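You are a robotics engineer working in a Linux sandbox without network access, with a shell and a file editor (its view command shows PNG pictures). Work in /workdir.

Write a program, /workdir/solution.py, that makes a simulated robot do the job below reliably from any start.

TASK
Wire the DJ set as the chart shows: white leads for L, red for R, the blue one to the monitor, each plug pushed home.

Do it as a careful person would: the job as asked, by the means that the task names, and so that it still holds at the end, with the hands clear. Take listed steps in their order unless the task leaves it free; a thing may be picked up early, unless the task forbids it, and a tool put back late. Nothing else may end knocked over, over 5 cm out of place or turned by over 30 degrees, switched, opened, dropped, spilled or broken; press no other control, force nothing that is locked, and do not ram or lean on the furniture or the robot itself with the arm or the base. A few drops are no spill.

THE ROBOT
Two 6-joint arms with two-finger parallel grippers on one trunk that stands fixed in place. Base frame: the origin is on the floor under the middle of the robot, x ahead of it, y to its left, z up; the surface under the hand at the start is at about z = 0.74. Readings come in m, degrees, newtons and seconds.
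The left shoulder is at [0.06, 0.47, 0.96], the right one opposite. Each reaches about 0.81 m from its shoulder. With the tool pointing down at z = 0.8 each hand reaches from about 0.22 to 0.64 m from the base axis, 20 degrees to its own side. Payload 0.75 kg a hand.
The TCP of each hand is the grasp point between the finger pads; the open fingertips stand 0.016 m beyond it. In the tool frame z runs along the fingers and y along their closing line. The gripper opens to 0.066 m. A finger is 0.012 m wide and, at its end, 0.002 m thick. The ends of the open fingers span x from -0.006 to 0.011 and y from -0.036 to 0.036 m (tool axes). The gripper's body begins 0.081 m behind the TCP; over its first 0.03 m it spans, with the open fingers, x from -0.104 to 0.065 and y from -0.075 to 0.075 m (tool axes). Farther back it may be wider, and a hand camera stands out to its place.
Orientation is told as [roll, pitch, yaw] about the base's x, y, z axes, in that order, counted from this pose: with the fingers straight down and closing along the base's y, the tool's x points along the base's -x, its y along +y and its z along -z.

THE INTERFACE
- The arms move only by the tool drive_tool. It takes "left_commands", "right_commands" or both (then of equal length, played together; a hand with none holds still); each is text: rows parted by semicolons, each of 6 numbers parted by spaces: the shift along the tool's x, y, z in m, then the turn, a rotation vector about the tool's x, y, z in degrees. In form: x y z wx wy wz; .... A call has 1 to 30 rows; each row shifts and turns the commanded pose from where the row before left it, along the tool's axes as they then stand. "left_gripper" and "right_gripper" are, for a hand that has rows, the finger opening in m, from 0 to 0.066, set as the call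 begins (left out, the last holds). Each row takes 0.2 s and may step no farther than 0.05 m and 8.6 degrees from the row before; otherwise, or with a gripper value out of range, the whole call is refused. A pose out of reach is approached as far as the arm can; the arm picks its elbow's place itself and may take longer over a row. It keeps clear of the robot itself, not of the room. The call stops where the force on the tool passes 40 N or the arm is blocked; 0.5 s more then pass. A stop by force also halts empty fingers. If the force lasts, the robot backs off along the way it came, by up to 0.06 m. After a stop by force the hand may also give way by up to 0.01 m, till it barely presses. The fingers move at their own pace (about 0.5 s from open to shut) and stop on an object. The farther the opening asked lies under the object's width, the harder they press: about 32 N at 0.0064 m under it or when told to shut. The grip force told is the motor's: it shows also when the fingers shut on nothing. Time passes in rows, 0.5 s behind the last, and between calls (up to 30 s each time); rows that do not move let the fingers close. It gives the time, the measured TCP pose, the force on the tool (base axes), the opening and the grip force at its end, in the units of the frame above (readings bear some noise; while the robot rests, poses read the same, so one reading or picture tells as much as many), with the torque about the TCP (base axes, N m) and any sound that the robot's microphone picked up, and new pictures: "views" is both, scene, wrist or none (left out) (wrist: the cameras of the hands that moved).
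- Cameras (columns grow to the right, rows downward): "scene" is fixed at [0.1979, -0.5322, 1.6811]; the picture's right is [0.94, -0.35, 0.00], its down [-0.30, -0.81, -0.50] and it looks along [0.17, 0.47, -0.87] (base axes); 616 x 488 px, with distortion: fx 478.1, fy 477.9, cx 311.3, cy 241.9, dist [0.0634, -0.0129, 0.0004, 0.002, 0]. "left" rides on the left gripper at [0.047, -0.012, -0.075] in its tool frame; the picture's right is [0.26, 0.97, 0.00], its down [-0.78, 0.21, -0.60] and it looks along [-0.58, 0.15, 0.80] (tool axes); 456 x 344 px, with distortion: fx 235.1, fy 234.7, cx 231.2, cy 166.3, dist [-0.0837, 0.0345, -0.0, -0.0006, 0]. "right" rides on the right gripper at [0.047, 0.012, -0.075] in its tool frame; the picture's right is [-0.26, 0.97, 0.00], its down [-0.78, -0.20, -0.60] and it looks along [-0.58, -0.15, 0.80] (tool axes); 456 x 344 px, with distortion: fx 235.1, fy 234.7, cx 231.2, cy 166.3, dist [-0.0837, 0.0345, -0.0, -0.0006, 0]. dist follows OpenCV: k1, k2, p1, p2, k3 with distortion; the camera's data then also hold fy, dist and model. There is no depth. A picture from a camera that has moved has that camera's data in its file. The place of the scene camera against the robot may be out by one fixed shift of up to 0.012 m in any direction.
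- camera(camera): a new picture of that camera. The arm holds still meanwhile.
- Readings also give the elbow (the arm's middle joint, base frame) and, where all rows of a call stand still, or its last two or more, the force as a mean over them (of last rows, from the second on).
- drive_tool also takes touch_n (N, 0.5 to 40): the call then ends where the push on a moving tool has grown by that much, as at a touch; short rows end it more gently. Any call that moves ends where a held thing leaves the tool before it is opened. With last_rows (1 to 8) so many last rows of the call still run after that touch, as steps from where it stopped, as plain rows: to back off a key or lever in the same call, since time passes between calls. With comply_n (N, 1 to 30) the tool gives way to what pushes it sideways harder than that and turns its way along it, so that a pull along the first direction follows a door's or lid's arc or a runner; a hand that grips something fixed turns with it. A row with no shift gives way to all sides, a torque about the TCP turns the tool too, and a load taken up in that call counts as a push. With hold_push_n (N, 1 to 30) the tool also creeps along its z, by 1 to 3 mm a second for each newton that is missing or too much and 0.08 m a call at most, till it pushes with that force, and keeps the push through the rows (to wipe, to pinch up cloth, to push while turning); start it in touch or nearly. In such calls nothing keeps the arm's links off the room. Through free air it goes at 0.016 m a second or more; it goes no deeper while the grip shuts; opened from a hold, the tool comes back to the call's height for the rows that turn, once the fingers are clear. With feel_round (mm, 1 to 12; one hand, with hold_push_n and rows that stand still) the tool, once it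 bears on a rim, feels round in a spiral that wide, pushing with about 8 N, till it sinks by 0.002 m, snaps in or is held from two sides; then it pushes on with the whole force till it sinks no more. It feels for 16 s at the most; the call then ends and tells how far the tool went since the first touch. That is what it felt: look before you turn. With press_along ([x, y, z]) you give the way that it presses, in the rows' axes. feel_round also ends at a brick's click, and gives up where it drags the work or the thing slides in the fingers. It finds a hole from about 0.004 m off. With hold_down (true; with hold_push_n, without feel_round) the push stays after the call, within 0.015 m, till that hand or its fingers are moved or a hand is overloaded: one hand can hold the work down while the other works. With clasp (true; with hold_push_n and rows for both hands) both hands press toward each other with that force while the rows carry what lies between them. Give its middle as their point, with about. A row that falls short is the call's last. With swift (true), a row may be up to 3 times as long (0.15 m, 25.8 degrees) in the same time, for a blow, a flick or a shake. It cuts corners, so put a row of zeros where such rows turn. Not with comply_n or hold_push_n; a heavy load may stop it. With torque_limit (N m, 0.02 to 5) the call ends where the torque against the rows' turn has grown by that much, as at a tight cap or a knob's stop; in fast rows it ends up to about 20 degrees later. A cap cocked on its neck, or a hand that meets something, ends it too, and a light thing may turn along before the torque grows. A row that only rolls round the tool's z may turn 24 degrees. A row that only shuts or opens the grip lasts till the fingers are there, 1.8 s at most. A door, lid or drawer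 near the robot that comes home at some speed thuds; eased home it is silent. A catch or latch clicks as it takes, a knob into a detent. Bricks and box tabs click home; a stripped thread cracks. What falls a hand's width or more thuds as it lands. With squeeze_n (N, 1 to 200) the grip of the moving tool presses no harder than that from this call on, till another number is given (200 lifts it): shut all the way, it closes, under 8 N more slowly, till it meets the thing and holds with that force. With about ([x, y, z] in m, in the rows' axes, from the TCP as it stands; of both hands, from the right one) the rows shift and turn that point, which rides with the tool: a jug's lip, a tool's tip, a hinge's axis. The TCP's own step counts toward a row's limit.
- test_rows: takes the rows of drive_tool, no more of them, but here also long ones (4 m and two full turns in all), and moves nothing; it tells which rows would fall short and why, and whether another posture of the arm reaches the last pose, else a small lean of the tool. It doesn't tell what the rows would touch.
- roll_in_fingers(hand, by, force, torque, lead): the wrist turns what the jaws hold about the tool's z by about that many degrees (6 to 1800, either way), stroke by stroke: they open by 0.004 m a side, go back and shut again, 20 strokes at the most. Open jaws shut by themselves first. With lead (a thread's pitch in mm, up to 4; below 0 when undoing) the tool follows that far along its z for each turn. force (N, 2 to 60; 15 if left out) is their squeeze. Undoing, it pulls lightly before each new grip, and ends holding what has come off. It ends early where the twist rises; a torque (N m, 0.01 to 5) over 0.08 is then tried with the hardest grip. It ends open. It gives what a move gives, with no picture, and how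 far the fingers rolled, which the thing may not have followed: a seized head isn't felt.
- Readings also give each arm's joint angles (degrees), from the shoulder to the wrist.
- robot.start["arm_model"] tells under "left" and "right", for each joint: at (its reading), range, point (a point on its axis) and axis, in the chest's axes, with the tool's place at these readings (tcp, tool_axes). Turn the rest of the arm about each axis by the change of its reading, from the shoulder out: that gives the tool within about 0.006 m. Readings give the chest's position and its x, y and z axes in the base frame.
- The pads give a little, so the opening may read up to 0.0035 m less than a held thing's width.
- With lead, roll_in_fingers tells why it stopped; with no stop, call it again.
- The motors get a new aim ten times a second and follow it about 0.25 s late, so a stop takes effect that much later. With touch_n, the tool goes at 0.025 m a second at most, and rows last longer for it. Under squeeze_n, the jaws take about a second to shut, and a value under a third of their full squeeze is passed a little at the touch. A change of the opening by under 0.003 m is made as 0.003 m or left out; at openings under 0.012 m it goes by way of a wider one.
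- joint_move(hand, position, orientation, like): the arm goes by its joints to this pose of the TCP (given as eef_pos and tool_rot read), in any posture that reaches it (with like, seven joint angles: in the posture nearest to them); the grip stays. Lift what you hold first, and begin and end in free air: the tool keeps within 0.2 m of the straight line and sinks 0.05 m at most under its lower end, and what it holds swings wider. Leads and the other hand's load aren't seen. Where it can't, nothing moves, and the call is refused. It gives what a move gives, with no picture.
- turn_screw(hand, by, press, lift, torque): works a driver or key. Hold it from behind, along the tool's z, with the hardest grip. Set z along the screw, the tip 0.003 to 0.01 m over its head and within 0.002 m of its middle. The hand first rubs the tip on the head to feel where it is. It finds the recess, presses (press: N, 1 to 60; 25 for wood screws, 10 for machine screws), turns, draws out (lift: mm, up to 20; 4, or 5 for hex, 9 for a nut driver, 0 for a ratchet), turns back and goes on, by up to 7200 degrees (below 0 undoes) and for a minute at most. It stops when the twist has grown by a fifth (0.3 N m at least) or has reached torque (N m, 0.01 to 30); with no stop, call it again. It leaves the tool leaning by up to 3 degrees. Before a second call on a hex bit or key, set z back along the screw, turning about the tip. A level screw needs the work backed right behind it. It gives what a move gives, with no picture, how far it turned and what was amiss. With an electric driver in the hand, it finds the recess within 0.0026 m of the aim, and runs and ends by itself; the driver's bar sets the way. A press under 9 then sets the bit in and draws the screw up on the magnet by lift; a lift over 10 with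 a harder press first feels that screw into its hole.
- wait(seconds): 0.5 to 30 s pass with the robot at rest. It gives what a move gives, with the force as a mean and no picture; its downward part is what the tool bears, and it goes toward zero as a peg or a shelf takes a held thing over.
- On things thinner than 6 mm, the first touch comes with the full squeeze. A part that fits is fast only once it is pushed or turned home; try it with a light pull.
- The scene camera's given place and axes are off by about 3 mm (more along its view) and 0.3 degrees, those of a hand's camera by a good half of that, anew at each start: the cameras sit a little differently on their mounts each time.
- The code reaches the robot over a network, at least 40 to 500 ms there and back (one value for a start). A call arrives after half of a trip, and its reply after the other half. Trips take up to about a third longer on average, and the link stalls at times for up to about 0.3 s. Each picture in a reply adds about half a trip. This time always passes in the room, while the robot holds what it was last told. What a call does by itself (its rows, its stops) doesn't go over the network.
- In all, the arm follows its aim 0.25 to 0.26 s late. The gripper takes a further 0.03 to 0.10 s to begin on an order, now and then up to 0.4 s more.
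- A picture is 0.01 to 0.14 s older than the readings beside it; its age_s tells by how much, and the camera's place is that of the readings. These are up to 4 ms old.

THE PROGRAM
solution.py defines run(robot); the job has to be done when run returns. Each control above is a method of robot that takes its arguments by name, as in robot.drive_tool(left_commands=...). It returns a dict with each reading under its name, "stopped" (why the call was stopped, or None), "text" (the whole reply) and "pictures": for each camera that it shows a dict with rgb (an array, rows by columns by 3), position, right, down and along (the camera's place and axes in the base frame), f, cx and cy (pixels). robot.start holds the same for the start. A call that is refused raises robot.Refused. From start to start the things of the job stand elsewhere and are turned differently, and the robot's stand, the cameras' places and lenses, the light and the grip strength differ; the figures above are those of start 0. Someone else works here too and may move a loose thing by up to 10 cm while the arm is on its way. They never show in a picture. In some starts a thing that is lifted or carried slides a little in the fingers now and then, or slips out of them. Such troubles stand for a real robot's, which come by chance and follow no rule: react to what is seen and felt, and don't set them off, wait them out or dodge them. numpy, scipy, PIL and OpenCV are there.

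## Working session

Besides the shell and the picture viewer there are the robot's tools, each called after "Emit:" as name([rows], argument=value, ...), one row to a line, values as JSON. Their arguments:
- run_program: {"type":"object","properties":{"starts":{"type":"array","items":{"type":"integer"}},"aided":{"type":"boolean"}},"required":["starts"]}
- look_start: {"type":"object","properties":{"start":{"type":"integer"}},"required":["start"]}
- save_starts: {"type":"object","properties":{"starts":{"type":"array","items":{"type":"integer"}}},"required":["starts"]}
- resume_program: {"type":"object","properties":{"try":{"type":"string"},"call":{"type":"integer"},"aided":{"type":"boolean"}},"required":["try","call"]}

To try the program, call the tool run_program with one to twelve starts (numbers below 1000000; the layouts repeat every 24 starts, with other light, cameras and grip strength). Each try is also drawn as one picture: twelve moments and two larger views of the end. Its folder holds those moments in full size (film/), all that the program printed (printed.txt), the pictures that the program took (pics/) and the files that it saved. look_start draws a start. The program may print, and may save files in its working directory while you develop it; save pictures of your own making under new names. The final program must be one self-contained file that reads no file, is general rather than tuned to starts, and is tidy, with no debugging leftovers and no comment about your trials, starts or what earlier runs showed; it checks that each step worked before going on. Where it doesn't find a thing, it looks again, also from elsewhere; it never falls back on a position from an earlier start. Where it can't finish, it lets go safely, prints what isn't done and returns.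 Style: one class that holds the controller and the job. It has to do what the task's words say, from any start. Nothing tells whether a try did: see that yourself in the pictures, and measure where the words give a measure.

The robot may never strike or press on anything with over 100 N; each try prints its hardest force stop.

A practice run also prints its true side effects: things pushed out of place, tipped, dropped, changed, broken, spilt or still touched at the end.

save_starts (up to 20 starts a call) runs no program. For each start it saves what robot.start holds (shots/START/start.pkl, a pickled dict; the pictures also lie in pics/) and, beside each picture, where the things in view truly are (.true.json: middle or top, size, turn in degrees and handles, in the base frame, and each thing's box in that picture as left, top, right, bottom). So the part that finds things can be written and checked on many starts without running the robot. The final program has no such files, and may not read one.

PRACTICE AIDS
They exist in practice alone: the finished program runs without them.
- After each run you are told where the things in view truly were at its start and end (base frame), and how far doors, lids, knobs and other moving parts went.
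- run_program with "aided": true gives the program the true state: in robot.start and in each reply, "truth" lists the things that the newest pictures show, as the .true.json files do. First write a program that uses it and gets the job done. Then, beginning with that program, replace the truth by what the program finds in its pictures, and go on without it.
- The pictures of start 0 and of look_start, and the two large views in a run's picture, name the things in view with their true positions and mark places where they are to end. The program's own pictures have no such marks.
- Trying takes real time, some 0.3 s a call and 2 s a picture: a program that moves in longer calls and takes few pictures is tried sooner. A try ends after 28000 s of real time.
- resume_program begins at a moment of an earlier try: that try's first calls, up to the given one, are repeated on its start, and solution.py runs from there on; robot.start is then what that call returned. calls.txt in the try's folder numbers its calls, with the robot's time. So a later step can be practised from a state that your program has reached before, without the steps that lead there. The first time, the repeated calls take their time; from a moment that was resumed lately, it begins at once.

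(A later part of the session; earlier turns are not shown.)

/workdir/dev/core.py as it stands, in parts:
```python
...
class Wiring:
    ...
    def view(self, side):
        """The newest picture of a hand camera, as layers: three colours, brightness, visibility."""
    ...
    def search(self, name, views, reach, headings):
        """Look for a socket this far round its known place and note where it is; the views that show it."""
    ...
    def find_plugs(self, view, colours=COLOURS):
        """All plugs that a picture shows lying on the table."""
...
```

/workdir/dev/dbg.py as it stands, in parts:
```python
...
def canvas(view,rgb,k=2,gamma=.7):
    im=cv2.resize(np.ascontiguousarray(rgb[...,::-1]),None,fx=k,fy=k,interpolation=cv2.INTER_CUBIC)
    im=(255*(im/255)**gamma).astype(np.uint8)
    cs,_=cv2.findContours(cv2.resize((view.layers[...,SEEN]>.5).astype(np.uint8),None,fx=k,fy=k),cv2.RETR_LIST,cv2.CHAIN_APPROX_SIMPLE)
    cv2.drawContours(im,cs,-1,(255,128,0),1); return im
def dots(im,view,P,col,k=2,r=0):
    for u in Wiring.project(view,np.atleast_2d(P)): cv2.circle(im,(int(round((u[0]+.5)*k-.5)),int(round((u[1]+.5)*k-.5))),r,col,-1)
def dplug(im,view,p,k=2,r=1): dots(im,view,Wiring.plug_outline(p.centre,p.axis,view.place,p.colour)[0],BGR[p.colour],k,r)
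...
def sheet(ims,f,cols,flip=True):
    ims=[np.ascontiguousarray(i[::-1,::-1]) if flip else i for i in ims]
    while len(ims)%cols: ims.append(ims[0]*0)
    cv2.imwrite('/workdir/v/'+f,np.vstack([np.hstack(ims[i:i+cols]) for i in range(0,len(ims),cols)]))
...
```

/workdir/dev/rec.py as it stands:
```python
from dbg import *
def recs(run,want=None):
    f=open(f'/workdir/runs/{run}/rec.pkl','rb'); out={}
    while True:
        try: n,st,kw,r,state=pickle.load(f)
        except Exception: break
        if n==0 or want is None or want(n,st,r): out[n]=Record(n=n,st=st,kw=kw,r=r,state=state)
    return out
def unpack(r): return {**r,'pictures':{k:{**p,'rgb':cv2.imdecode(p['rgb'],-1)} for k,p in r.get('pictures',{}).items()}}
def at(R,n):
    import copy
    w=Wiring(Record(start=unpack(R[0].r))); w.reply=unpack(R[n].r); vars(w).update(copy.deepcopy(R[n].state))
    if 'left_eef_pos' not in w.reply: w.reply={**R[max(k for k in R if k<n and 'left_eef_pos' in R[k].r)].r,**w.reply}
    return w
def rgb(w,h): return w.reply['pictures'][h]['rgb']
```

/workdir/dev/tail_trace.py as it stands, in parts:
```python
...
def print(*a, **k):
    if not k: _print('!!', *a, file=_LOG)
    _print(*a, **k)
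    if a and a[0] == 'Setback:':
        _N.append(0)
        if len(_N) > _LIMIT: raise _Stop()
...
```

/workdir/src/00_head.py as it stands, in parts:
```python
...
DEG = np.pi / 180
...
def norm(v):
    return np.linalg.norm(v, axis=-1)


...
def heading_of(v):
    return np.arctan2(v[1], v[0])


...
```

```bash
cd /workdir/runs; for s in 0 2 5 11 12 23; do echo "--- $s"; grep -n "^==\|^!!\|partner\|STOP" 014_start$s/log.txt | cut -c1-150; done
```

```text
--- 0
24:== CHOOSE DECK B OUT L right white [ 498.4 -321.4  746.3] ease 0.46 tilt 12 roll 20
37:  partner [449.7 -28.7 745.8]
91:== RESULT DECK B OUT L home device [ 523.1 -275.7  783.9]
92:== CHOOSE CH 2 L right white [449.7 -28.7 745.8] ease 0.91 tilt 24 roll -5
95:!! Setback: a white plug is not where it was
96:== CHOOSE CH 2 L right white [455.2  18.9 745. ] ease 0.77 tilt 24 roll -15
147:== RESULT CH 2 L home device [523.  -30.9 783.6]
152:== CHOOSE DECK A OUT R left red [377.4 315.  746.4] ease 0.97 tilt 24 roll 0
164:  partner [383.3 -43.1 745.1]
220:== RESULT DECK A OUT R home device [525.9 214.3 783. ]
221:== CHOOSE CH 1 R left red [383.3 -43.1 745.1] ease 0.97 tilt 24 roll 0
270:== RESULT CH 1 R home device [524.1 -31.  783.4]
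275:== CHOOSE DECK B OUT R right red [ 340.9 -178.4  746.4] ease 0.95 tilt 18 roll 0
288:  partner [312.3 -18.1 745.1]
333:== RESULT DECK B OUT R home device [ 524.  -276.4  784.2]
334:== CHOOSE CH 2 R right red [312.3 -18.1 745.1] ease 0.97 tilt 24 roll 0
337:!! Setback: a red plug is not where it was
338:== CHOOSE CH 2 R right red [319.6  75.2 745.9] ease 0.97 tilt 24 roll 0
385:== RESULT CH 2 R home device [523.5 -30.6 783.7]
390:== CHOOSE DECK A OUT L left white [289.9 282.9 746. ] ease 0.97 tilt 24 roll 0
393:!! Setback: a white plug is not where it was
398:== CHOOSE DECK A OUT L left white [324.6 133.5 746. ] ease 0.51 tilt 18 roll -20
418:!! Setback: the other end of a white lead was not made out
428:== CHOOSE DECK A OUT L left white [379.  223.5 745.9] ease 0.97 tilt 24 roll 0
447:!! Setback: the other end of a white lead was not made out
--- 2
25:== CHOOSE DECK B OUT R right red [ 477.9 -269.7  745.9] ease 0.80 tilt 18 roll 10
40:  partner [434.2 -17.1 745.5]
84:== RESULT DECK B OUT R home device [ 522.5 -270.7  783.9]
85:== CHOOSE CH 2 R right red [434.2 -17.1 745.5] ease 0.97 tilt 24 roll 0
137:== RESULT CH 2 R home device [520.1 -25.6 783.6]
142:== CHOOSE DECK B OUT L right white [ 437.1 -431.9  746.6] ease 0.95 tilt 18 roll 0
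161:!! Setback: the other end of a white lead was not made out
171:== CHOOSE DECK A OUT R left red [407.7 370.9 746.3] ease 0.97 tilt 24 roll 0
183:  partner [354.5 -34.9 745.2]
238:== RESULT DECK A OUT R home device [520.8 219.4 783.2]
239:== CHOOSE CH 1 R left red [354.5 -34.9 745.2] ease 0.97 tilt 24 roll 0
242:!! Setback: a red plug is not where it was
243:== CHOOSE CH 1 R right red [ 335.9 -134.2  745.4] ease 0.40 tilt 18 roll 20
287:#148 t328.3 push_home>push r[513.3  38.  804.4] F[-2 -2 -1] o0.0   STOP stopped in row 3 (right hand): the held thing left the tool; the commanded
297:== RESULT CH 1 R in device [537.9 -25.7 783.9]
302:== INSPECT CH 1 R in gap None
305:== INSPECT CH 1 R in gap None
308:== INSPECT CH 1 R in gap None
339:== INSPECT CH 1 R in gap None
342:== INSPECT CH 1 R in gap None
345:== INSPECT CH 1 R in gap -17.8
370:== INSPECT CH 1 R in gap -19.1
395:== INSPECT CH 1 R in gap -19.0
435:== CHOOSE DECK A OUT L left white [372.  196.8 746.2] ease 0.95 tilt 18 roll 0
447:  partner [392.4 -29.  744.7]
457:== CHOOSE CH 1 L left white [ 411.4 -137.1  746.1] ease 0.14 tilt 36 roll 20
546:== RESULT CH 1 L home device [527.1 -23.7 781.8]
547:== CHOOSE DECK A OUT L left white [382.6 405.  746.3] ease 0.95 tilt 18 roll 0
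551:!! Setback: a white plug is not where it was
552:== CHOOSE DECK A OUT L left white [389.3 509.5 745.7] ease 0.95 tilt 18 roll 0
604:== RESULT DECK A OUT L home device [519.4 218.9 784.2]
609:== CHOOSE DECK B OUT L right white [ 376.4 -484.4  746.4] ease 0.95 tilt 18 roll 0
628:!! Setback: the other end of a white lead was not made out
638:== CHOOSE DECK B OUT L right white [516.4 -46.7 746.4] ease -2.35 tilt 24 roll -20
639:!! Setback: a white plug is out of reach
--- 5
25:== CHOOSE DECK B OUT L right white [ 460.1 -237.   746.1] ease 0.84 tilt 24 roll 10
29:!! Setback: a white plug is not where it was
34:== CHOOSE DECK A OUT L left white [465.9 308.7 746.4] ease 0.81 tilt 18 roll -10
37:!! Setback: a white plug is not where it was
42:== CHOOSE DECK A OUT R left red [455.9 406.1 746.4] ease 0.77 tilt 24 roll -15
55:  partner [357.1  64.5 745. ]
102:== RESULT DECK A OUT R home device [510.4 317.7 782.7]
103:== CHOOSE CH 1 R left red [357.1  64.5 745. ] ease 0.97 tilt 24 roll 0
106:!! Setback: a red plug is not where it was
112:== CHOOSE CH 1 R left red [ 373.9 -108.7  746.5] ease 0.69 tilt 36 roll 0
174:== RESULT CH 1 R home device [521.5  69.7 784.1]
180:== CHOOSE DECK B OUT R right red [ 414.2 -171.1  746.5] ease 0.97 tilt 24 roll 0
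195:  partner [415.5  77.3 745. ]
240:== RESULT DECK B OUT R home device [ 523.2 -173.7  782. ]
241:== CHOOSE CH 2 R right red [415.5  77.3 745. ] ease 0.67 tilt 30 roll -15
244:!! Setback: a red plug is not where it was
245:== CHOOSE CH 2 R left red [417.9 107.5 744.2] ease 0.44 tilt 18 roll -5
297:== RESULT CH 2 R home device [522.2  69.1 783.2]
304:== CHOOSE DECK A OUT L left white [382.9 466.9 746.3] ease 0.91 tilt 18 roll 0
318:  partner [377.8  63.8 745.7]
370:== RESULT DECK A OUT L home device [522.7 316.9 783.4]
371:== CHOOSE CH 1 L left white [377.8  63.8 745.7] ease 0.97 tilt 24 roll 0
374:!! Setback: a white plug is not where it was
--- 11
24:== CHOOSE DECK A OUT R left red [495.6 196.2 745.8] ease 0.77 tilt 24 roll -15
36:  partner [438.1 -15.7 745.7]
79:== RESULT DECK A OUT R home device [526.6 211.3 783.1]
80:== CHOOSE CH 1 R left red [438.1 -15.7 745.7] ease 0.97 tilt 24 roll 0
83:!! Setback: a red plug is not where it was
84:== CHOOSE CH 1 R right red [ 460.5 -125.9  745.4] ease 0.54 tilt 24 roll 10
138:== RESULT CH 1 R home device [521.7 -33.7 784.7]
143:== CHOOSE DECK B OUT L right white [ 466.6 -360.8  746.5] ease 0.81 tilt 18 roll 10
147:!! Setback: a white plug is not where it was
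152:== CHOOSE DECK B OUT L right white [ 495.  -295.5  746.5] ease 0.57 tilt 18 roll 20
165:  partner [447.4 -31.6 746. ]
213:== RESULT DECK B OUT L home device [ 519.4 -278.4  785. ]
214:== CHOOSE CH 2 L right white [447.4 -31.6 746. ] ease 0.91 tilt 24 roll -5
271:== RESULT CH 2 L home device [522.2 -34.  784.9]
276:== CHOOSE DECK B OUT R right red [ 377.4 -227.6  746.6] ease 0.93 tilt 24 roll 0
289:  partner [392.2 -23.1 744.9]
337:== RESULT DECK B OUT R home device [ 521.1 -278.3  784.3]
338:== CHOOSE CH 2 R right red [392.2 -23.1 744.9] ease 0.97 tilt 24 roll 0
341:!! Setback: a red plug is not where it was
342:== CHOOSE CH 2 R right red [416.6  21.2 745.6] ease 0.97 tilt 24 roll 0
391:== RESULT CH 2 R home device [524.9 -33.9 784.3]
396:== CHOOSE DECK A OUT L left white [300.1 368.3 746.3] ease 0.87 tilt 24 roll 0
399:!! Setback: a white plug is not where it was
404:== CHOOSE DECK A OUT L left white [299.8 368.3 746.4] ease 0.87 tilt 24 roll 0
407:!! Setback: a white plug is not where it was
--- 12
30:== CHOOSE DECK B OUT L right white [ 429.9 -396.3  746.3] ease 0.84 tilt 24 roll 10
34:!! Setback: a white plug is not where it was
39:== CHOOSE DECK B OUT L right white [ 429.8 -292.   746.5] ease 0.82 tilt 24 roll 10
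43:!! Setback: a white plug is not where it was
48:== CHOOSE DECK A OUT L left white [412.4 255.3 746.3] ease 0.81 tilt 18 roll -10
51:!! Setback: a white plug is not where it was
56:== CHOOSE DECK A OUT L left white [405.8 147.8 746.5] ease 0.91 tilt 24 roll -5
70:  partner [401.1  32.4 747.5]
115:== RESULT DECK A OUT L home device [471.6 275.2 784.6]
116:== CHOOSE CH 1 L left white [401.1  32.4 747.5] ease 0.97 tilt 24 roll 0
134:== CHOOSE CH 1 L left white [358.6  53.3 747.8] ease 0.95 tilt 18 roll 0
195:== RESULT CH 1 L home device [488.2  24.3 783.6]
200:== CHOOSE DECK B OUT R right red [ 374.1 -175.1  746.4] ease 0.97 tilt 24 roll 0
213:  partner [342.6  29.2 745.3]
265:== RESULT DECK B OUT R home device [ 484.8 -219.8  783.9]
266:== CHOOSE CH 2 R right red [342.6  29.2 745.3] ease 0.97 tilt 24 roll 0
269:!! Setback: a red plug is not where it was
274:== CHOOSE CH 2 R left red [351.8 157.6 746.6] ease 0.32 tilt 30 roll 0
287:#146 t398.8 line_up>travel>move l[401.   39.6 797.8] F[-5 13  3] o7.0 PIC  STOP stopped in row 15 (left hand): the arm was blocked; the commanded 
288:!! Setback: stopped in row 15 (left hand): the arm was blocked; the commanded pose is now the measured one
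--- 23
24:== CHOOSE DECK A OUT L left white [545.  310.6 746.4] ease 0.77 tilt 24 roll -15
42:!! Setback: the other end of a white lead was not made out
52:== CHOOSE DECK A OUT L left white [551.7 377.1 746.8] ease 0.72 tilt 24 roll -15
72:!! Setback: the other end of a white lead was not made out
82:== CHOOSE DECK A OUT R left red [446.  558.8 746.5] ease 0.95 tilt 18 roll 0
100:!! Setback: the other end of a red lead was not made out
110:== CHOOSE DECK A OUT L left white [495.1 185.  746.7] ease 0.88 tilt 18 roll 5
129:!! Setback: the other end of a white lead was not made out
139:== CHOOSE DECK B OUT R right red [ 410.8 -132.5  746.3] ease 0.91 tilt 18 roll 0
152:  partner [389.6 177.7 744.6]
196:== RESULT DECK B OUT R home device [577.2 -80.6 781.5]
197:== CHOOSE CH 2 R left red [389.6 177.7 744.6] ease 0.85 tilt 24 roll 0
201:!! Setback: a red plug is not where it was
```

```bash
cd /workdir/dev; cat > a10.py <<'E'
from rec import *
import sys,re
ims=[]
for run in sys.argv[1:]:
    L=open(f'../runs/{run}/log.txt').read().split('\n'); ns=[]; last=None; ch=None
    for l in L:
        if l.startswith('#'): last=int(l.split()[0][1:])
        if l.startswith('== CHOOSE'): ch=l
        if 'not where it was' in l: ns.append((last,ch))
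    R=recs(run,lambda n,st,r: n in [k for k,_ in ns])
    for n,ch in ns:
        h=list(R[n].r['pictures'])[0]; w=at(R,n); v=w.view(h); col=ch.split('[')[0].split()[-1]
        P=np.array(list(map(float,re.search(r'\[(.*)\]',ch).group(1).split())))/1000
        im=canvas(v,rgb(w,h),1); dots(im,v,P,(255,0,255),1,3)
        F=w.find_plugs(v,[col])
        for p in F: dplug(im,v,p,1,0)
        print(run,n,col,[(np.round((p.centre-P)*1000),round(p.share,2),round(float(p.likeness),2)) for p in F])
        im=im[::-1,::-1].copy(); cv2.putText(im,f'{run[9:]} #{n}',(5,335),0,.6,(0,255,255)); ims.append(im[40:,40:420])
sheet(ims,'a.png',5,False)
E
OMP_NUM_THREADS=1 python3 a10.py 014_start{0,2,5,11,12,23}
```

```text
014_start0 47 white [(array([ 6., 48., -1.]), np.float64(0.86), 1.1)]
014_start0 168 red [(array([ 7., 93.,  1.]), np.float64(0.77), 1.12), (array([  8., 106.,   1.]), np.float64(0.62), 0.81)]
014_start0 195 white []
014_start2 125 red [(array([-19., -99.,   0.]), np.float64(0.86), 1.1)]
014_start2 293 white [(array([  7., 104.,  -1.]), np.float64(0.93), 1.1)]
014_start5 13 white []
014_start5 17 white []
014_start5 50 red [(array([  20., -193.,    1.]), np.float64(0.66), 0.67), (array([  17., -177.,    2.]), np.float64(0.68), 0.71)]
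014_start5 118 red [(array([ 2., 30., -1.]), np.float64(0.86), 1.12)]
014_start5 180 white [(array([  47., -103.,    1.]), np.float64(0.77), 1.09)]
014_start11 39 red [(array([  22., -110.,   -0.]), np.float64(0.75), 0.91), (array([  25., -122.,    0.]), np.float64(0.64), 0.59)]
014_start11 72 white []
014_start11 171 red [(array([24., 44.,  1.]), np.float64(0.82), 1.14)]
014_start11 199 white []
014_start11 203 white []
014_start12 15 white []
014_start12 20 white [(array([  -0., -105.,   -0.]), np.float64(0.89), 1.04)]
014_start12 24 white []
014_start12 135 red [(array([  8., 130.,   0.]), np.float64(0.71), 0.54)]
014_start23 116 red [(array([11., 82.,  1.]), np.float64(0.79), 1.09)]
```

View /workdir/v/a.png

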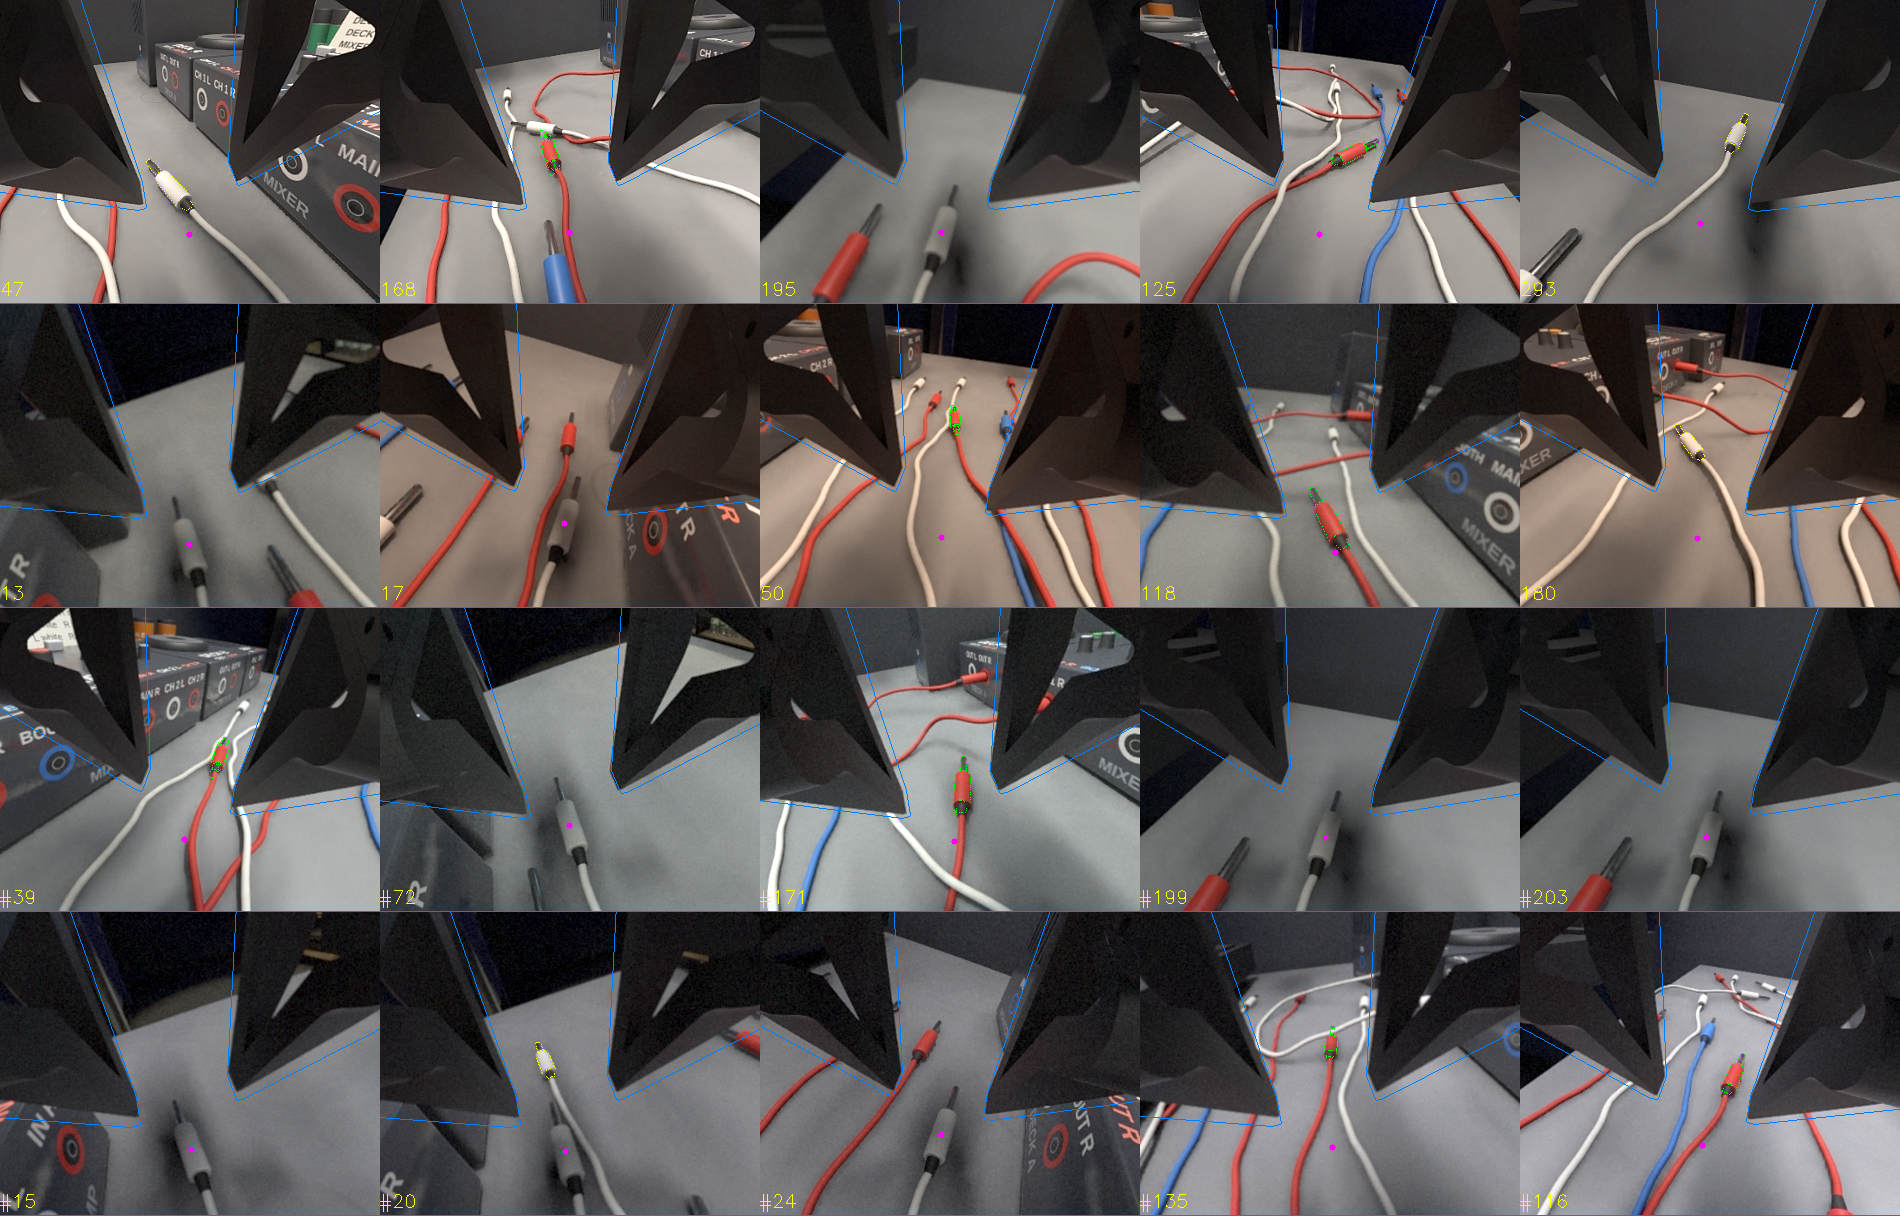

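```bash
cd /workdir/runs; sed -n 23,136p 014_start23/log.txt | grep -v "err \|held\|spot\|pick>\|lay_down\|survey" | cut -c1-210; echo; sed -n 141,170p 014_start2/log.txt | grep -v "err \|held\|spot\|pick>\|lay_down\|survey"| cut -c1-210;  sed -n 608,640p 014_start2/log.txt | grep -v "err \|held\|spot\|pick>\|lay_down\|survey"| cut -c1-210; echo; sed -n 397,450p 014_start0/log.txt | grep -v "err \|held\|spot\|pick>\|lay_down\|survey"| cut -c1-210
```

```text
  locate AMP IN L True [ 556.3 -207.3  783.5] -3
== CHOOSE DECK A OUT L left white [545.  310.6 746.4] ease 0.77 tilt 24 roll -15
  NOTE w419,-225,-102 w333,459,88 w500,371,55 w315,-91,-92 w512,-145,-90 w545,311,81
#17 t74.5 other_end>travel>move l[434.4 699.  820. ] F[ 1 -1  2] o12.2   
#18 t77.7 other_end>move r[304.9 -67.4 972. ] F[-4 -6 -2] o66.0 PIC  
  NOTE w419,-225,-102? w333,459,88 w500,371,55 w315,-91,-92 w517,-145,-82 w545,308,81
#19 t78.9 other_end>move r[270.2 -48.6 973. ] F[-3 -8 -2] o66.0 PIC  
  NOTE w419,-225,-102? w333,459,88 w500,371,55 w315,-91,-92 w516,-146,-82 w545,308,81
#20 t80.3 other_end>move r[335.7 -87.8 973.2] F[5 7 2] o66.0 PIC  
  NOTE w419,-225,-102? w333,459,88 w500,371,55 w315,-92,-92 w516,-146,-82 w545,308,81
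#21 t81.5 other_end>move r[306.  -68.3 971.7] F[-4 -8 -3] o66.0 PIC  
  NOTE w419,-225,-102? w333,459,88 w500,371,55 w315,-92,-92 w516,-146,-82 w545,308,81
!! Setback: the other end of a white lead was not made out
  NOTE b365,-208,-90 w447,169,-116 r395,420,92 w332,459,88 r263,-209,-92 b359,342,91 w552,377,55 r440,557,91 w315,-91,-91 r283,340,88 w515,-145,-83 r411,-130,-88 w410,598,90? r477,12,-88
== CHOOSE DECK A OUT L left white [551.7 377.1 746.8] ease 0.72 tilt 24 roll -15
  NOTE w447,169,-116 w332,459,88 w553,377,59 w315,-91,-91 w515,-145,-83 w410,598,90?
#37 t122.6 other_end>travel>move l[437.4 704.  825.4] F[ 2 -1  2] o12.2   
#38 t125.8 other_end>move r[306.6 -67.5 972. ] F[-4 -6  0] o66.0 PIC  
  NOTE w447,169,-116? w332,459,88 w552,376,59 w315,-92,-92 w515,-145,-83 w410,598,90?
#39 t127.2 other_end>move r[270.4 -47.1 971.5] F[-3 -7 -1] o66.0 PIC  
  NOTE w447,169,-116? w332,459,88 w552,376,59 w315,-92,-92 w515,-145,-83? w410,598,90?
#40 t128.6 other_end>move r[336.5 -87.8 972.7] F[6 6 1] o66.0 PIC  
  NOTE w447,169,-116? w332,459,88 w552,376,59 w315,-92,-92 w515,-145,-83? w410,598,90?
#41 t129.9 other_end>move r[305.4 -67.7 971.4] F[-4 -8 -3] o66.0 PIC  
  NOTE w447,169,-116? w332,459,88 w552,376,59 w315,-92,-92 w515,-145,-83? w410,598,90?
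!! Setback: the other end of a white lead was not made out
  NOTE b365,-208,-90 w488,197,-109 r396,416,88 w333,459,86 r263,-209,-92 b359,341,90 w350,598,90? r446,559,96 w315,-91,-92 r282,340,88 w520,132,-82 r411,-133,-89 w410,598,90? r482,12,-91
== CHOOSE DECK A OUT R left red [446.  558.8 746.5] ease 0.95 tilt 18 roll 0
  NOTE r396,416,88 r263,-209,-92 r447,559,96 r282,340,88 r411,-133,-89 r482,12,-91
#55 t167.4 other_end>travel>move l[434.6 691.8 821.6] F[2 1 2] o12.2   
#56 t170.6 other_end>move r[305.8 -67.2 971.2] F[-3 -6 -1] o66.0 PIC  
  NOTE r396,416,88 r263,-209,-92 r447,559,96 r282,340,88 r411,-134,-88 r482,12,-91?
#57 t172.0 other_end>move r[270.8 -48.1 971.8] F[-3 -8 -2] o66.0 PIC  
  NOTE r396,416,88 r263,-209,-92 r447,559,96 r282,340,88 r411,-134,-88 r482,12,-91?
#58 t173.5 other_end>move r[338.  -86.5 971.7] F[5 7 2] o66.0 PIC  
  NOTE r396,416,88 r263,-209,-92 r447,559,96 r282,340,88 r411,-134,-88 r482,12,-91?
#59 t174.7 other_end>move r[305.2 -67.9 970.9] F[-3 -6 -2] o66.0 PIC  
  NOTE r396,416,88 r263,-209,-92 r447,559,96 r282,340,88 r411,-134,-88 r482,12,-91?
!! Setback: the other end of a red lead was not made out
  NOTE b365,-208,-90 w495,185,-88 r381,416,98 w333,459,89 r263,-209,-92 b359,341,91 w350,598,90? r350,598,90? w315,-91,-92 r283,340,88 w504,116,-86 r411,-133,-89 w410,598,90? r470,135,-93
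== CHOOSE DECK A OUT L left white [495.1 185.  746.7] ease 0.88 tilt 18 roll 5
  NOTE w492,181,-90 w333,459,89 w350,598,90? w315,-91,-92 w505,114,-86 w410,598,90?
#73 t216.5 other_end>travel>move l[450.2 606.3 889.5] F[-4 -2  0] o12.6   
#74 t218.9 other_end>travel>move l[438.4 698.4 825. ] F[1 0 2] o12.6   
#75 t222.1 other_end>move r[304.9 -66.3 972.2] F[-3 -6 -1] o66.0 PIC  
  NOTE w493,182,-90 w333,459,89 w350,598,90? w315,-92,-92 w505,114,-86? w410,598,90?
#76 t223.2 other_end>move r[268.8 -48.5 971.3] F[-4 -9 -2] o66.0 PIC  
  NOTE w493,182,-90 w333,459,89 w350,598,90? w315,-91,-92 w505,114,-86? w410,598,90?
#77 t224.6 other_end>move r[335.  -87.2 974. ] F[3 5 1] o66.0 PIC  
  NOTE w493,182,-90 w333,459,89 w350,598,90? w315,-92,-92 w505,114,-86? w410,598,90?
#78 t225.7 other_end>move r[306.7 -66.7 971.4] F[-4 -7 -2] o66.0 PIC  
  NOTE w493,182,-90 w333,459,89 w350,598,90? w315,-92,-92 w505,114,-86? w410,598,90?
!! Setback: the other end of a white lead was not made out

  NOTE b293,-341,-85 w257,-217,-95 r230,214,92 w368,-336,-87 r408,371,84 b385,196,66 w437,-432,-64 r345,-169,-91 w367,212,86 r247,-334,-88 w512,-49,99 w309,328,84
== CHOOSE DECK B OUT L right white [ 437.1 -431.9  746.6] ease 0.95 tilt 18 roll 0
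  NOTE w257,-217,-95 w368,-336,-87 w438,-433,-63 w367,212,86 w512,-49,99 w309,328,84
#77 t183.2 other_end>travel>move r[ 391.  -553.3  820. ] F[ 6  1 -3] o12.6   
#78 t186.2 other_end>move l[309.  105.6 970.4] F[-4  6 -3] o65.9 PIC  
  NOTE w257,-217,-95 w368,-336,-87 w437,-431,-63 w367,212,86 w513,-41,85 w309,328,84
#79 t188.3 other_end>move l[285.9  50.7 971.1] F[-5 11 -3] o65.9 PIC  
  NOTE w257,-217,-95 w368,-336,-87 w437,-431,-63 w367,212,86 w513,-40,84 w309,328,84
#80 t190.1 other_end>move l[365.4 103.9 972.2] F[ 6 -8  3] o65.9 PIC  
  NOTE w257,-217,-95 w368,-336,-87 w437,-431,-63 w366,212,86 w512,-40,81 w309,328,84
#81 t192.8 other_end>move l[247.  195.6 970.3] F[ 4 -4  0] o65.9 PIC  
  NOTE w257,-217,-95 w368,-336,-87 w437,-431,-63 w367,212,87 w514,-43,85 w309,329,84
!! Setback: the other end of a white lead was not made out
  NOTE b293,-341,-84 w258,-217,-95 r230,214,92 w368,-347,88 r408,371,84 b385,196,66 w383,-482,-87 r346,-169,82 w366,212,86 r247,-334,-88 w514,-43,85? w309,328,84
  NOTE b290,-341,-85 w258,-217,-95 r230,214,92 w359,-349,-101? b313,207,84 w376,-484,-69 r248,-334,-88 w309,328,80
== CHOOSE DECK B OUT L right white [ 376.4 -484.4  746.4] ease 0.95 tilt 18 roll 0
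  NOTE w258,-217,-95 w359,-349,-101? w377,-485,-68 w309,328,80
#328 t633.8 other_end>travel>move r[ 376.6 -550.7  820. ] F[-4  2  1] o12.6   
#329 t636.7 other_end>move l[297.7 108.1 969.3] F[-4  7 -1] o65.7 PIC  
  NOTE w258,-217,-95 w359,-349,-101? w377,-483,-69 w309,328,80
#330 t638.7 other_end>move l[276.4  47.2 969.4] F[-4 10 -2] o65.7 PIC  
  NOTE w258,-217,-95 w359,-349,-101? w377,-483,-69 w309,328,80
#331 t640.4 other_end>move l[357.6  99.9 968.8] F[ 7 -8  1] o65.7 PIC  
  NOTE w258,-217,-95 w359,-349,-101? w377,-483,-69 w309,328,80
#332 t643.1 other_end>move l[236.9 198.6 970.3] F[ 4 -5  0] o65.7 PIC  
  NOTE w258,-217,-95 w359,-349,-101? w377,-483,-69 w309,329,80
!! Setback: the other end of a white lead was not made out
  NOTE b290,-340,-84 w258,-217,-95 r229,213,92 w516,-47,79 b312,208,90 w320,-477,-85 r247,-334,-88 w309,329,80
== CHOOSE DECK B OUT L right white [516.4 -46.7 746.4] ease -2.35 tilt 24 roll -20
!! Setback: a white plug is out of reach

  NOTE b309,-387,-89? w290,282,86 r241,246,88 w421,-372,-85 b298,-52,87 w239,-266,-98 r222,-302,-88 w325,134,135
== CHOOSE DECK A OUT L left white [324.6 133.5 746. ] ease 0.51 tilt 18 roll -20
  NOTE w290,282,86 w421,-372,-85 w239,-266,-98 w323,134,136
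#205 t480.0 other_end>travel>move l[345.  412.9 820.3] F[ 4 -3 -3] o12.6   
#206 t484.7 other_end>travel>move l[346.1 513.  821.7] F[ 5  0 -3] o12.6   
#207 t487.7 other_end>move r[ 264.4 -167.9  971.6] F[-4 -6 -2] o65.9 PIC  
  NOTE w290,282,86 w421,-372,-85? w240,-266,-98 w324,132,137
#208 t489.9 other_end>move r[251.9 -99.6 971.7] F[-4 -7 -2] o65.9 PIC  
  NOTE w290,282,86 w421,-372,-85? w239,-266,-97 w324,132,137
#209 t492.1 other_end>move r[ 364.3 -115.9  972.8] F[ -8 -10  -2] o65.9 PIC  
  NOTE w290,282,86 w421,-372,-85? w239,-266,-97 w324,132,137
#210 t495.8 other_end>move r[ 201.7 -256.7  970.8] F[3 5 0] o65.9 PIC  
  NOTE w290,282,86 w421,-372,-85? w239,-266,-98 w324,132,137
!! Setback: the other end of a white lead was not made out
  NOTE b309,-387,-89? w290,282,86 r241,246,88 w379,223,-103 b298,-52,87 w240,-266,-98 r223,-302,-88 w337,359,33
== CHOOSE DECK A OUT L left white [379.  223.5 745.9] ease 0.97 tilt 24 roll 0
  NOTE w290,282,86 w377,221,-99 w240,-266,-98 w337,359,33
#224 t541.4 other_end>travel>move l[369.3 464.7 820.6] F[0 0 1] o12.6   
#225 t543.2 other_end>travel>move l[368.  497.6 820.6] F[ 2 -1  2] o12.6   
#226 t546.0 other_end>move r[ 286.5 -164.8  970.3] F[-4 -5 -1] o65.9 PIC  
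  NOTE w290,282,86 w378,222,-99 w240,-266,-98 w337,359,33
#227 t548.1 other_end>move r[277.  -98.6 972.2] F[-4 -8 -2] o65.9 PIC  
  NOTE w290,282,86 w378,222,-99 w240,-266,-98 w337,359,33
#228 t550.1 other_end>move r[ 378.3 -124.8  971.2] F[-8 -8 -3] o65.9 PIC  
  NOTE w290,282,86 w378,222,-99 w240,-266,-98 w337,359,33
#229 t553.6 other_end>move r[ 219.5 -252.5  970.7] F[4 3 1] o65.9 PIC  
  NOTE w290,282,86 w378,222,-99 w240,-266,-98 w337,359,33
!! Setback: the other end of a white lead was not made out
```

View /workdir/runs/014_start23/film.png

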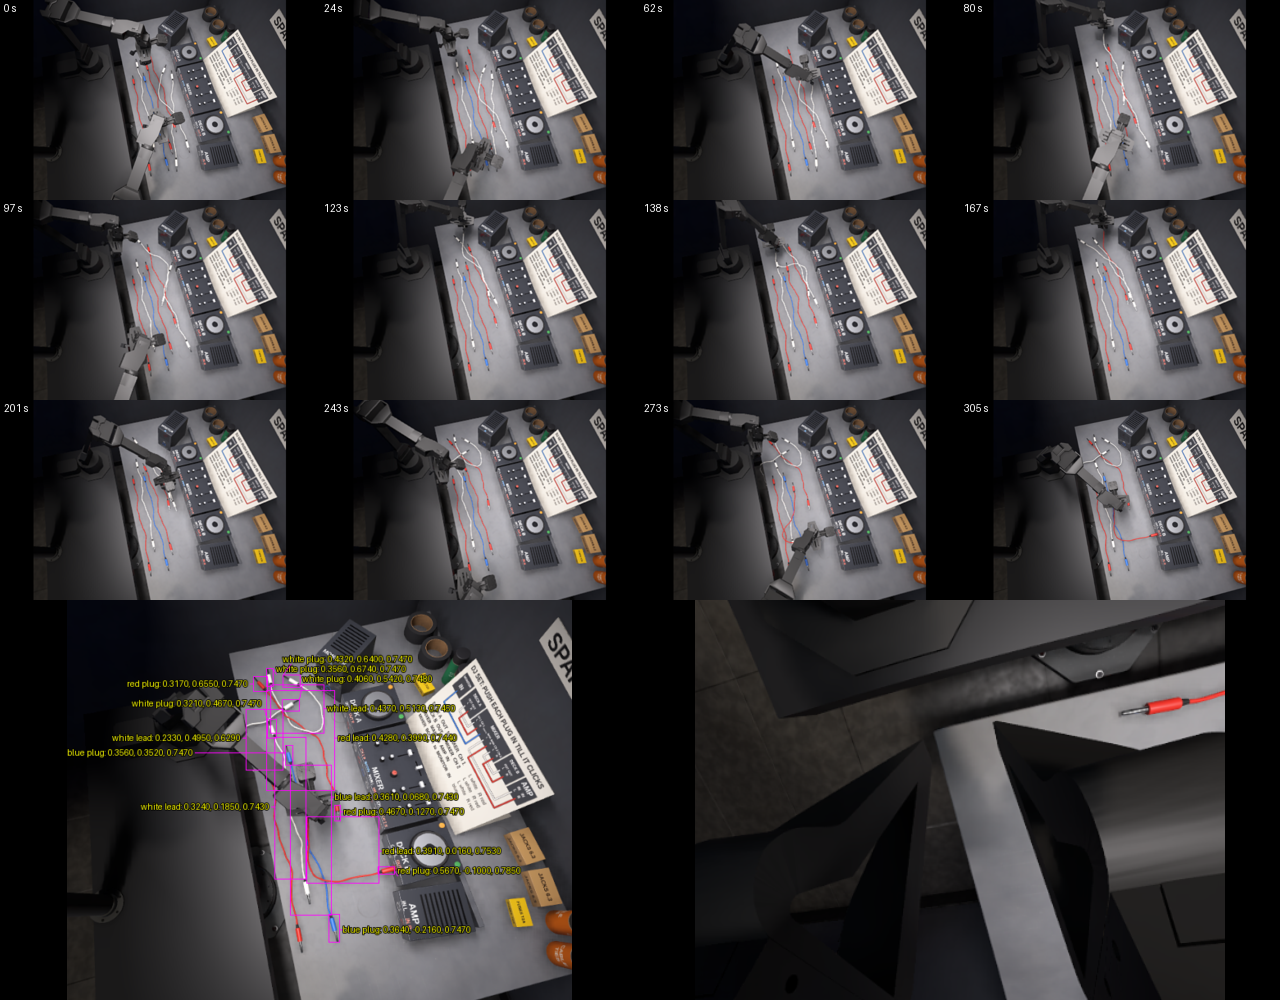

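```bash
cd /workdir/dev; cat > a11.py <<'E'
from rec import *
import sys,re
ims=[]
for arg in sys.argv[1:]:
    run,ns=arg.split(':'); ns=[int(n) for n in ns.split(',')]
    R=recs(run,lambda n,st,r: n in ns)
    for n in ns:
      for h in R[n].r['pictures']:
        w=at(R,n); v=w.view(h)
        im=canvas(v,rgb(w,h),1)
        F=w.find_plugs(v)
        for p in F: dplug(im,v,p,1,0)
        print(run,n,' '.join('%s%.0f,%.0f,%.0f(%.2f %.2f %.2f)'%(p.colour[0],*p.centre[:2]*1000,heading_of(p.axis)/DEG,p.share,p.likeness,p.share+min(p.likeness,1)-.4*norm(p.centre-v.place)) for p in F))
        im=im[::-1,::-1].copy(); cv2.putText(im,f'{run[9:]} #{n}',(5,335),0,.6,(0,255,255)); ims.append(im)
sheet(ims,'a.png',4 if len(ims)>6 else 3 if len(ims)>4 else 2,False)
E
OMP_NUM_THREADS=1 python3 a11.py 014_start23:18,38,56,58 014_start0:207,209,226,228 014_start2:78,80,329,331
```

```text
014_start23 18 w517,-145,-82(0.87 0.84 1.55) w315,-91,-92(0.93 1.05 1.81) w449,164,-104(0.66 0.66 1.15) r411,-131,-88(0.95 1.08 1.81) r480,8,-85(0.88 0.96 1.69)
014_start23 38 w315,-92,-92(0.93 1.04 1.81) w519,129,-80(0.75 0.63 1.20) w488,188,-98(0.71 0.75 1.28) r410,-131,-88(0.95 1.09 1.81) r482,8,-90(0.93 0.94 1.72)
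014_start23 56 w493,175,-89(0.62 0.65 1.09) w315,-92,-92(0.91 1.02 1.79) w505,111,-84(0.79 0.73 1.34) r468,168,-91(0.77 0.74 1.33) r411,-134,-88(0.95 1.09 1.81)
014_start23 58 w493,178,-92(0.64 0.61 1.07) w505,111,-85(0.75 0.69 1.27) w315,-91,-92(0.98 1.10 1.86) r468,168,-92(0.80 0.69 1.32) r411,-134,-88(0.93 1.12 1.80)
014_start0 207 w240,-266,-98(0.96 1.12 1.83) b298,-52,87(0.96 1.09 1.83)
014_start0 209 r524,82,-0(0.62 0.96 1.42) r526,-324,-3(0.75 0.88 1.47)
014_start0 226 b298,-52,87(0.96 1.09 1.83)
014_start0 228 w524,-119,1(0.66 1.14 1.52) r523,83,-5(0.70 0.98 1.51) r523,-171,3(0.78 0.97 1.61) r524,-323,-3(0.79 0.85 1.48)
014_start2 78 w367,212,86(0.96 1.10 1.83) w513,-41,85(0.77 0.90 1.50) r408,371,84(1.00 1.12 1.84) r348,-167,-81(0.70 1.09 1.53) b385,196,65(0.95 1.10 1.82)
014_start2 80 w512,-40,81(0.79 1.06 1.63) w366,212,86(0.98 1.08 1.85) r525,-200,0(0.77 0.90 1.48) b384,196,65(1.00 1.10 1.87)
014_start2 329 w514,-45,84(0.75 0.81 1.39) b312,208,89(0.89 1.09 1.77)
014_start2 331 w513,-45,82(0.73 1.02 1.58) w526,108,4(0.62 0.85 1.32) r527,57,4(0.66 0.81 1.32)
```

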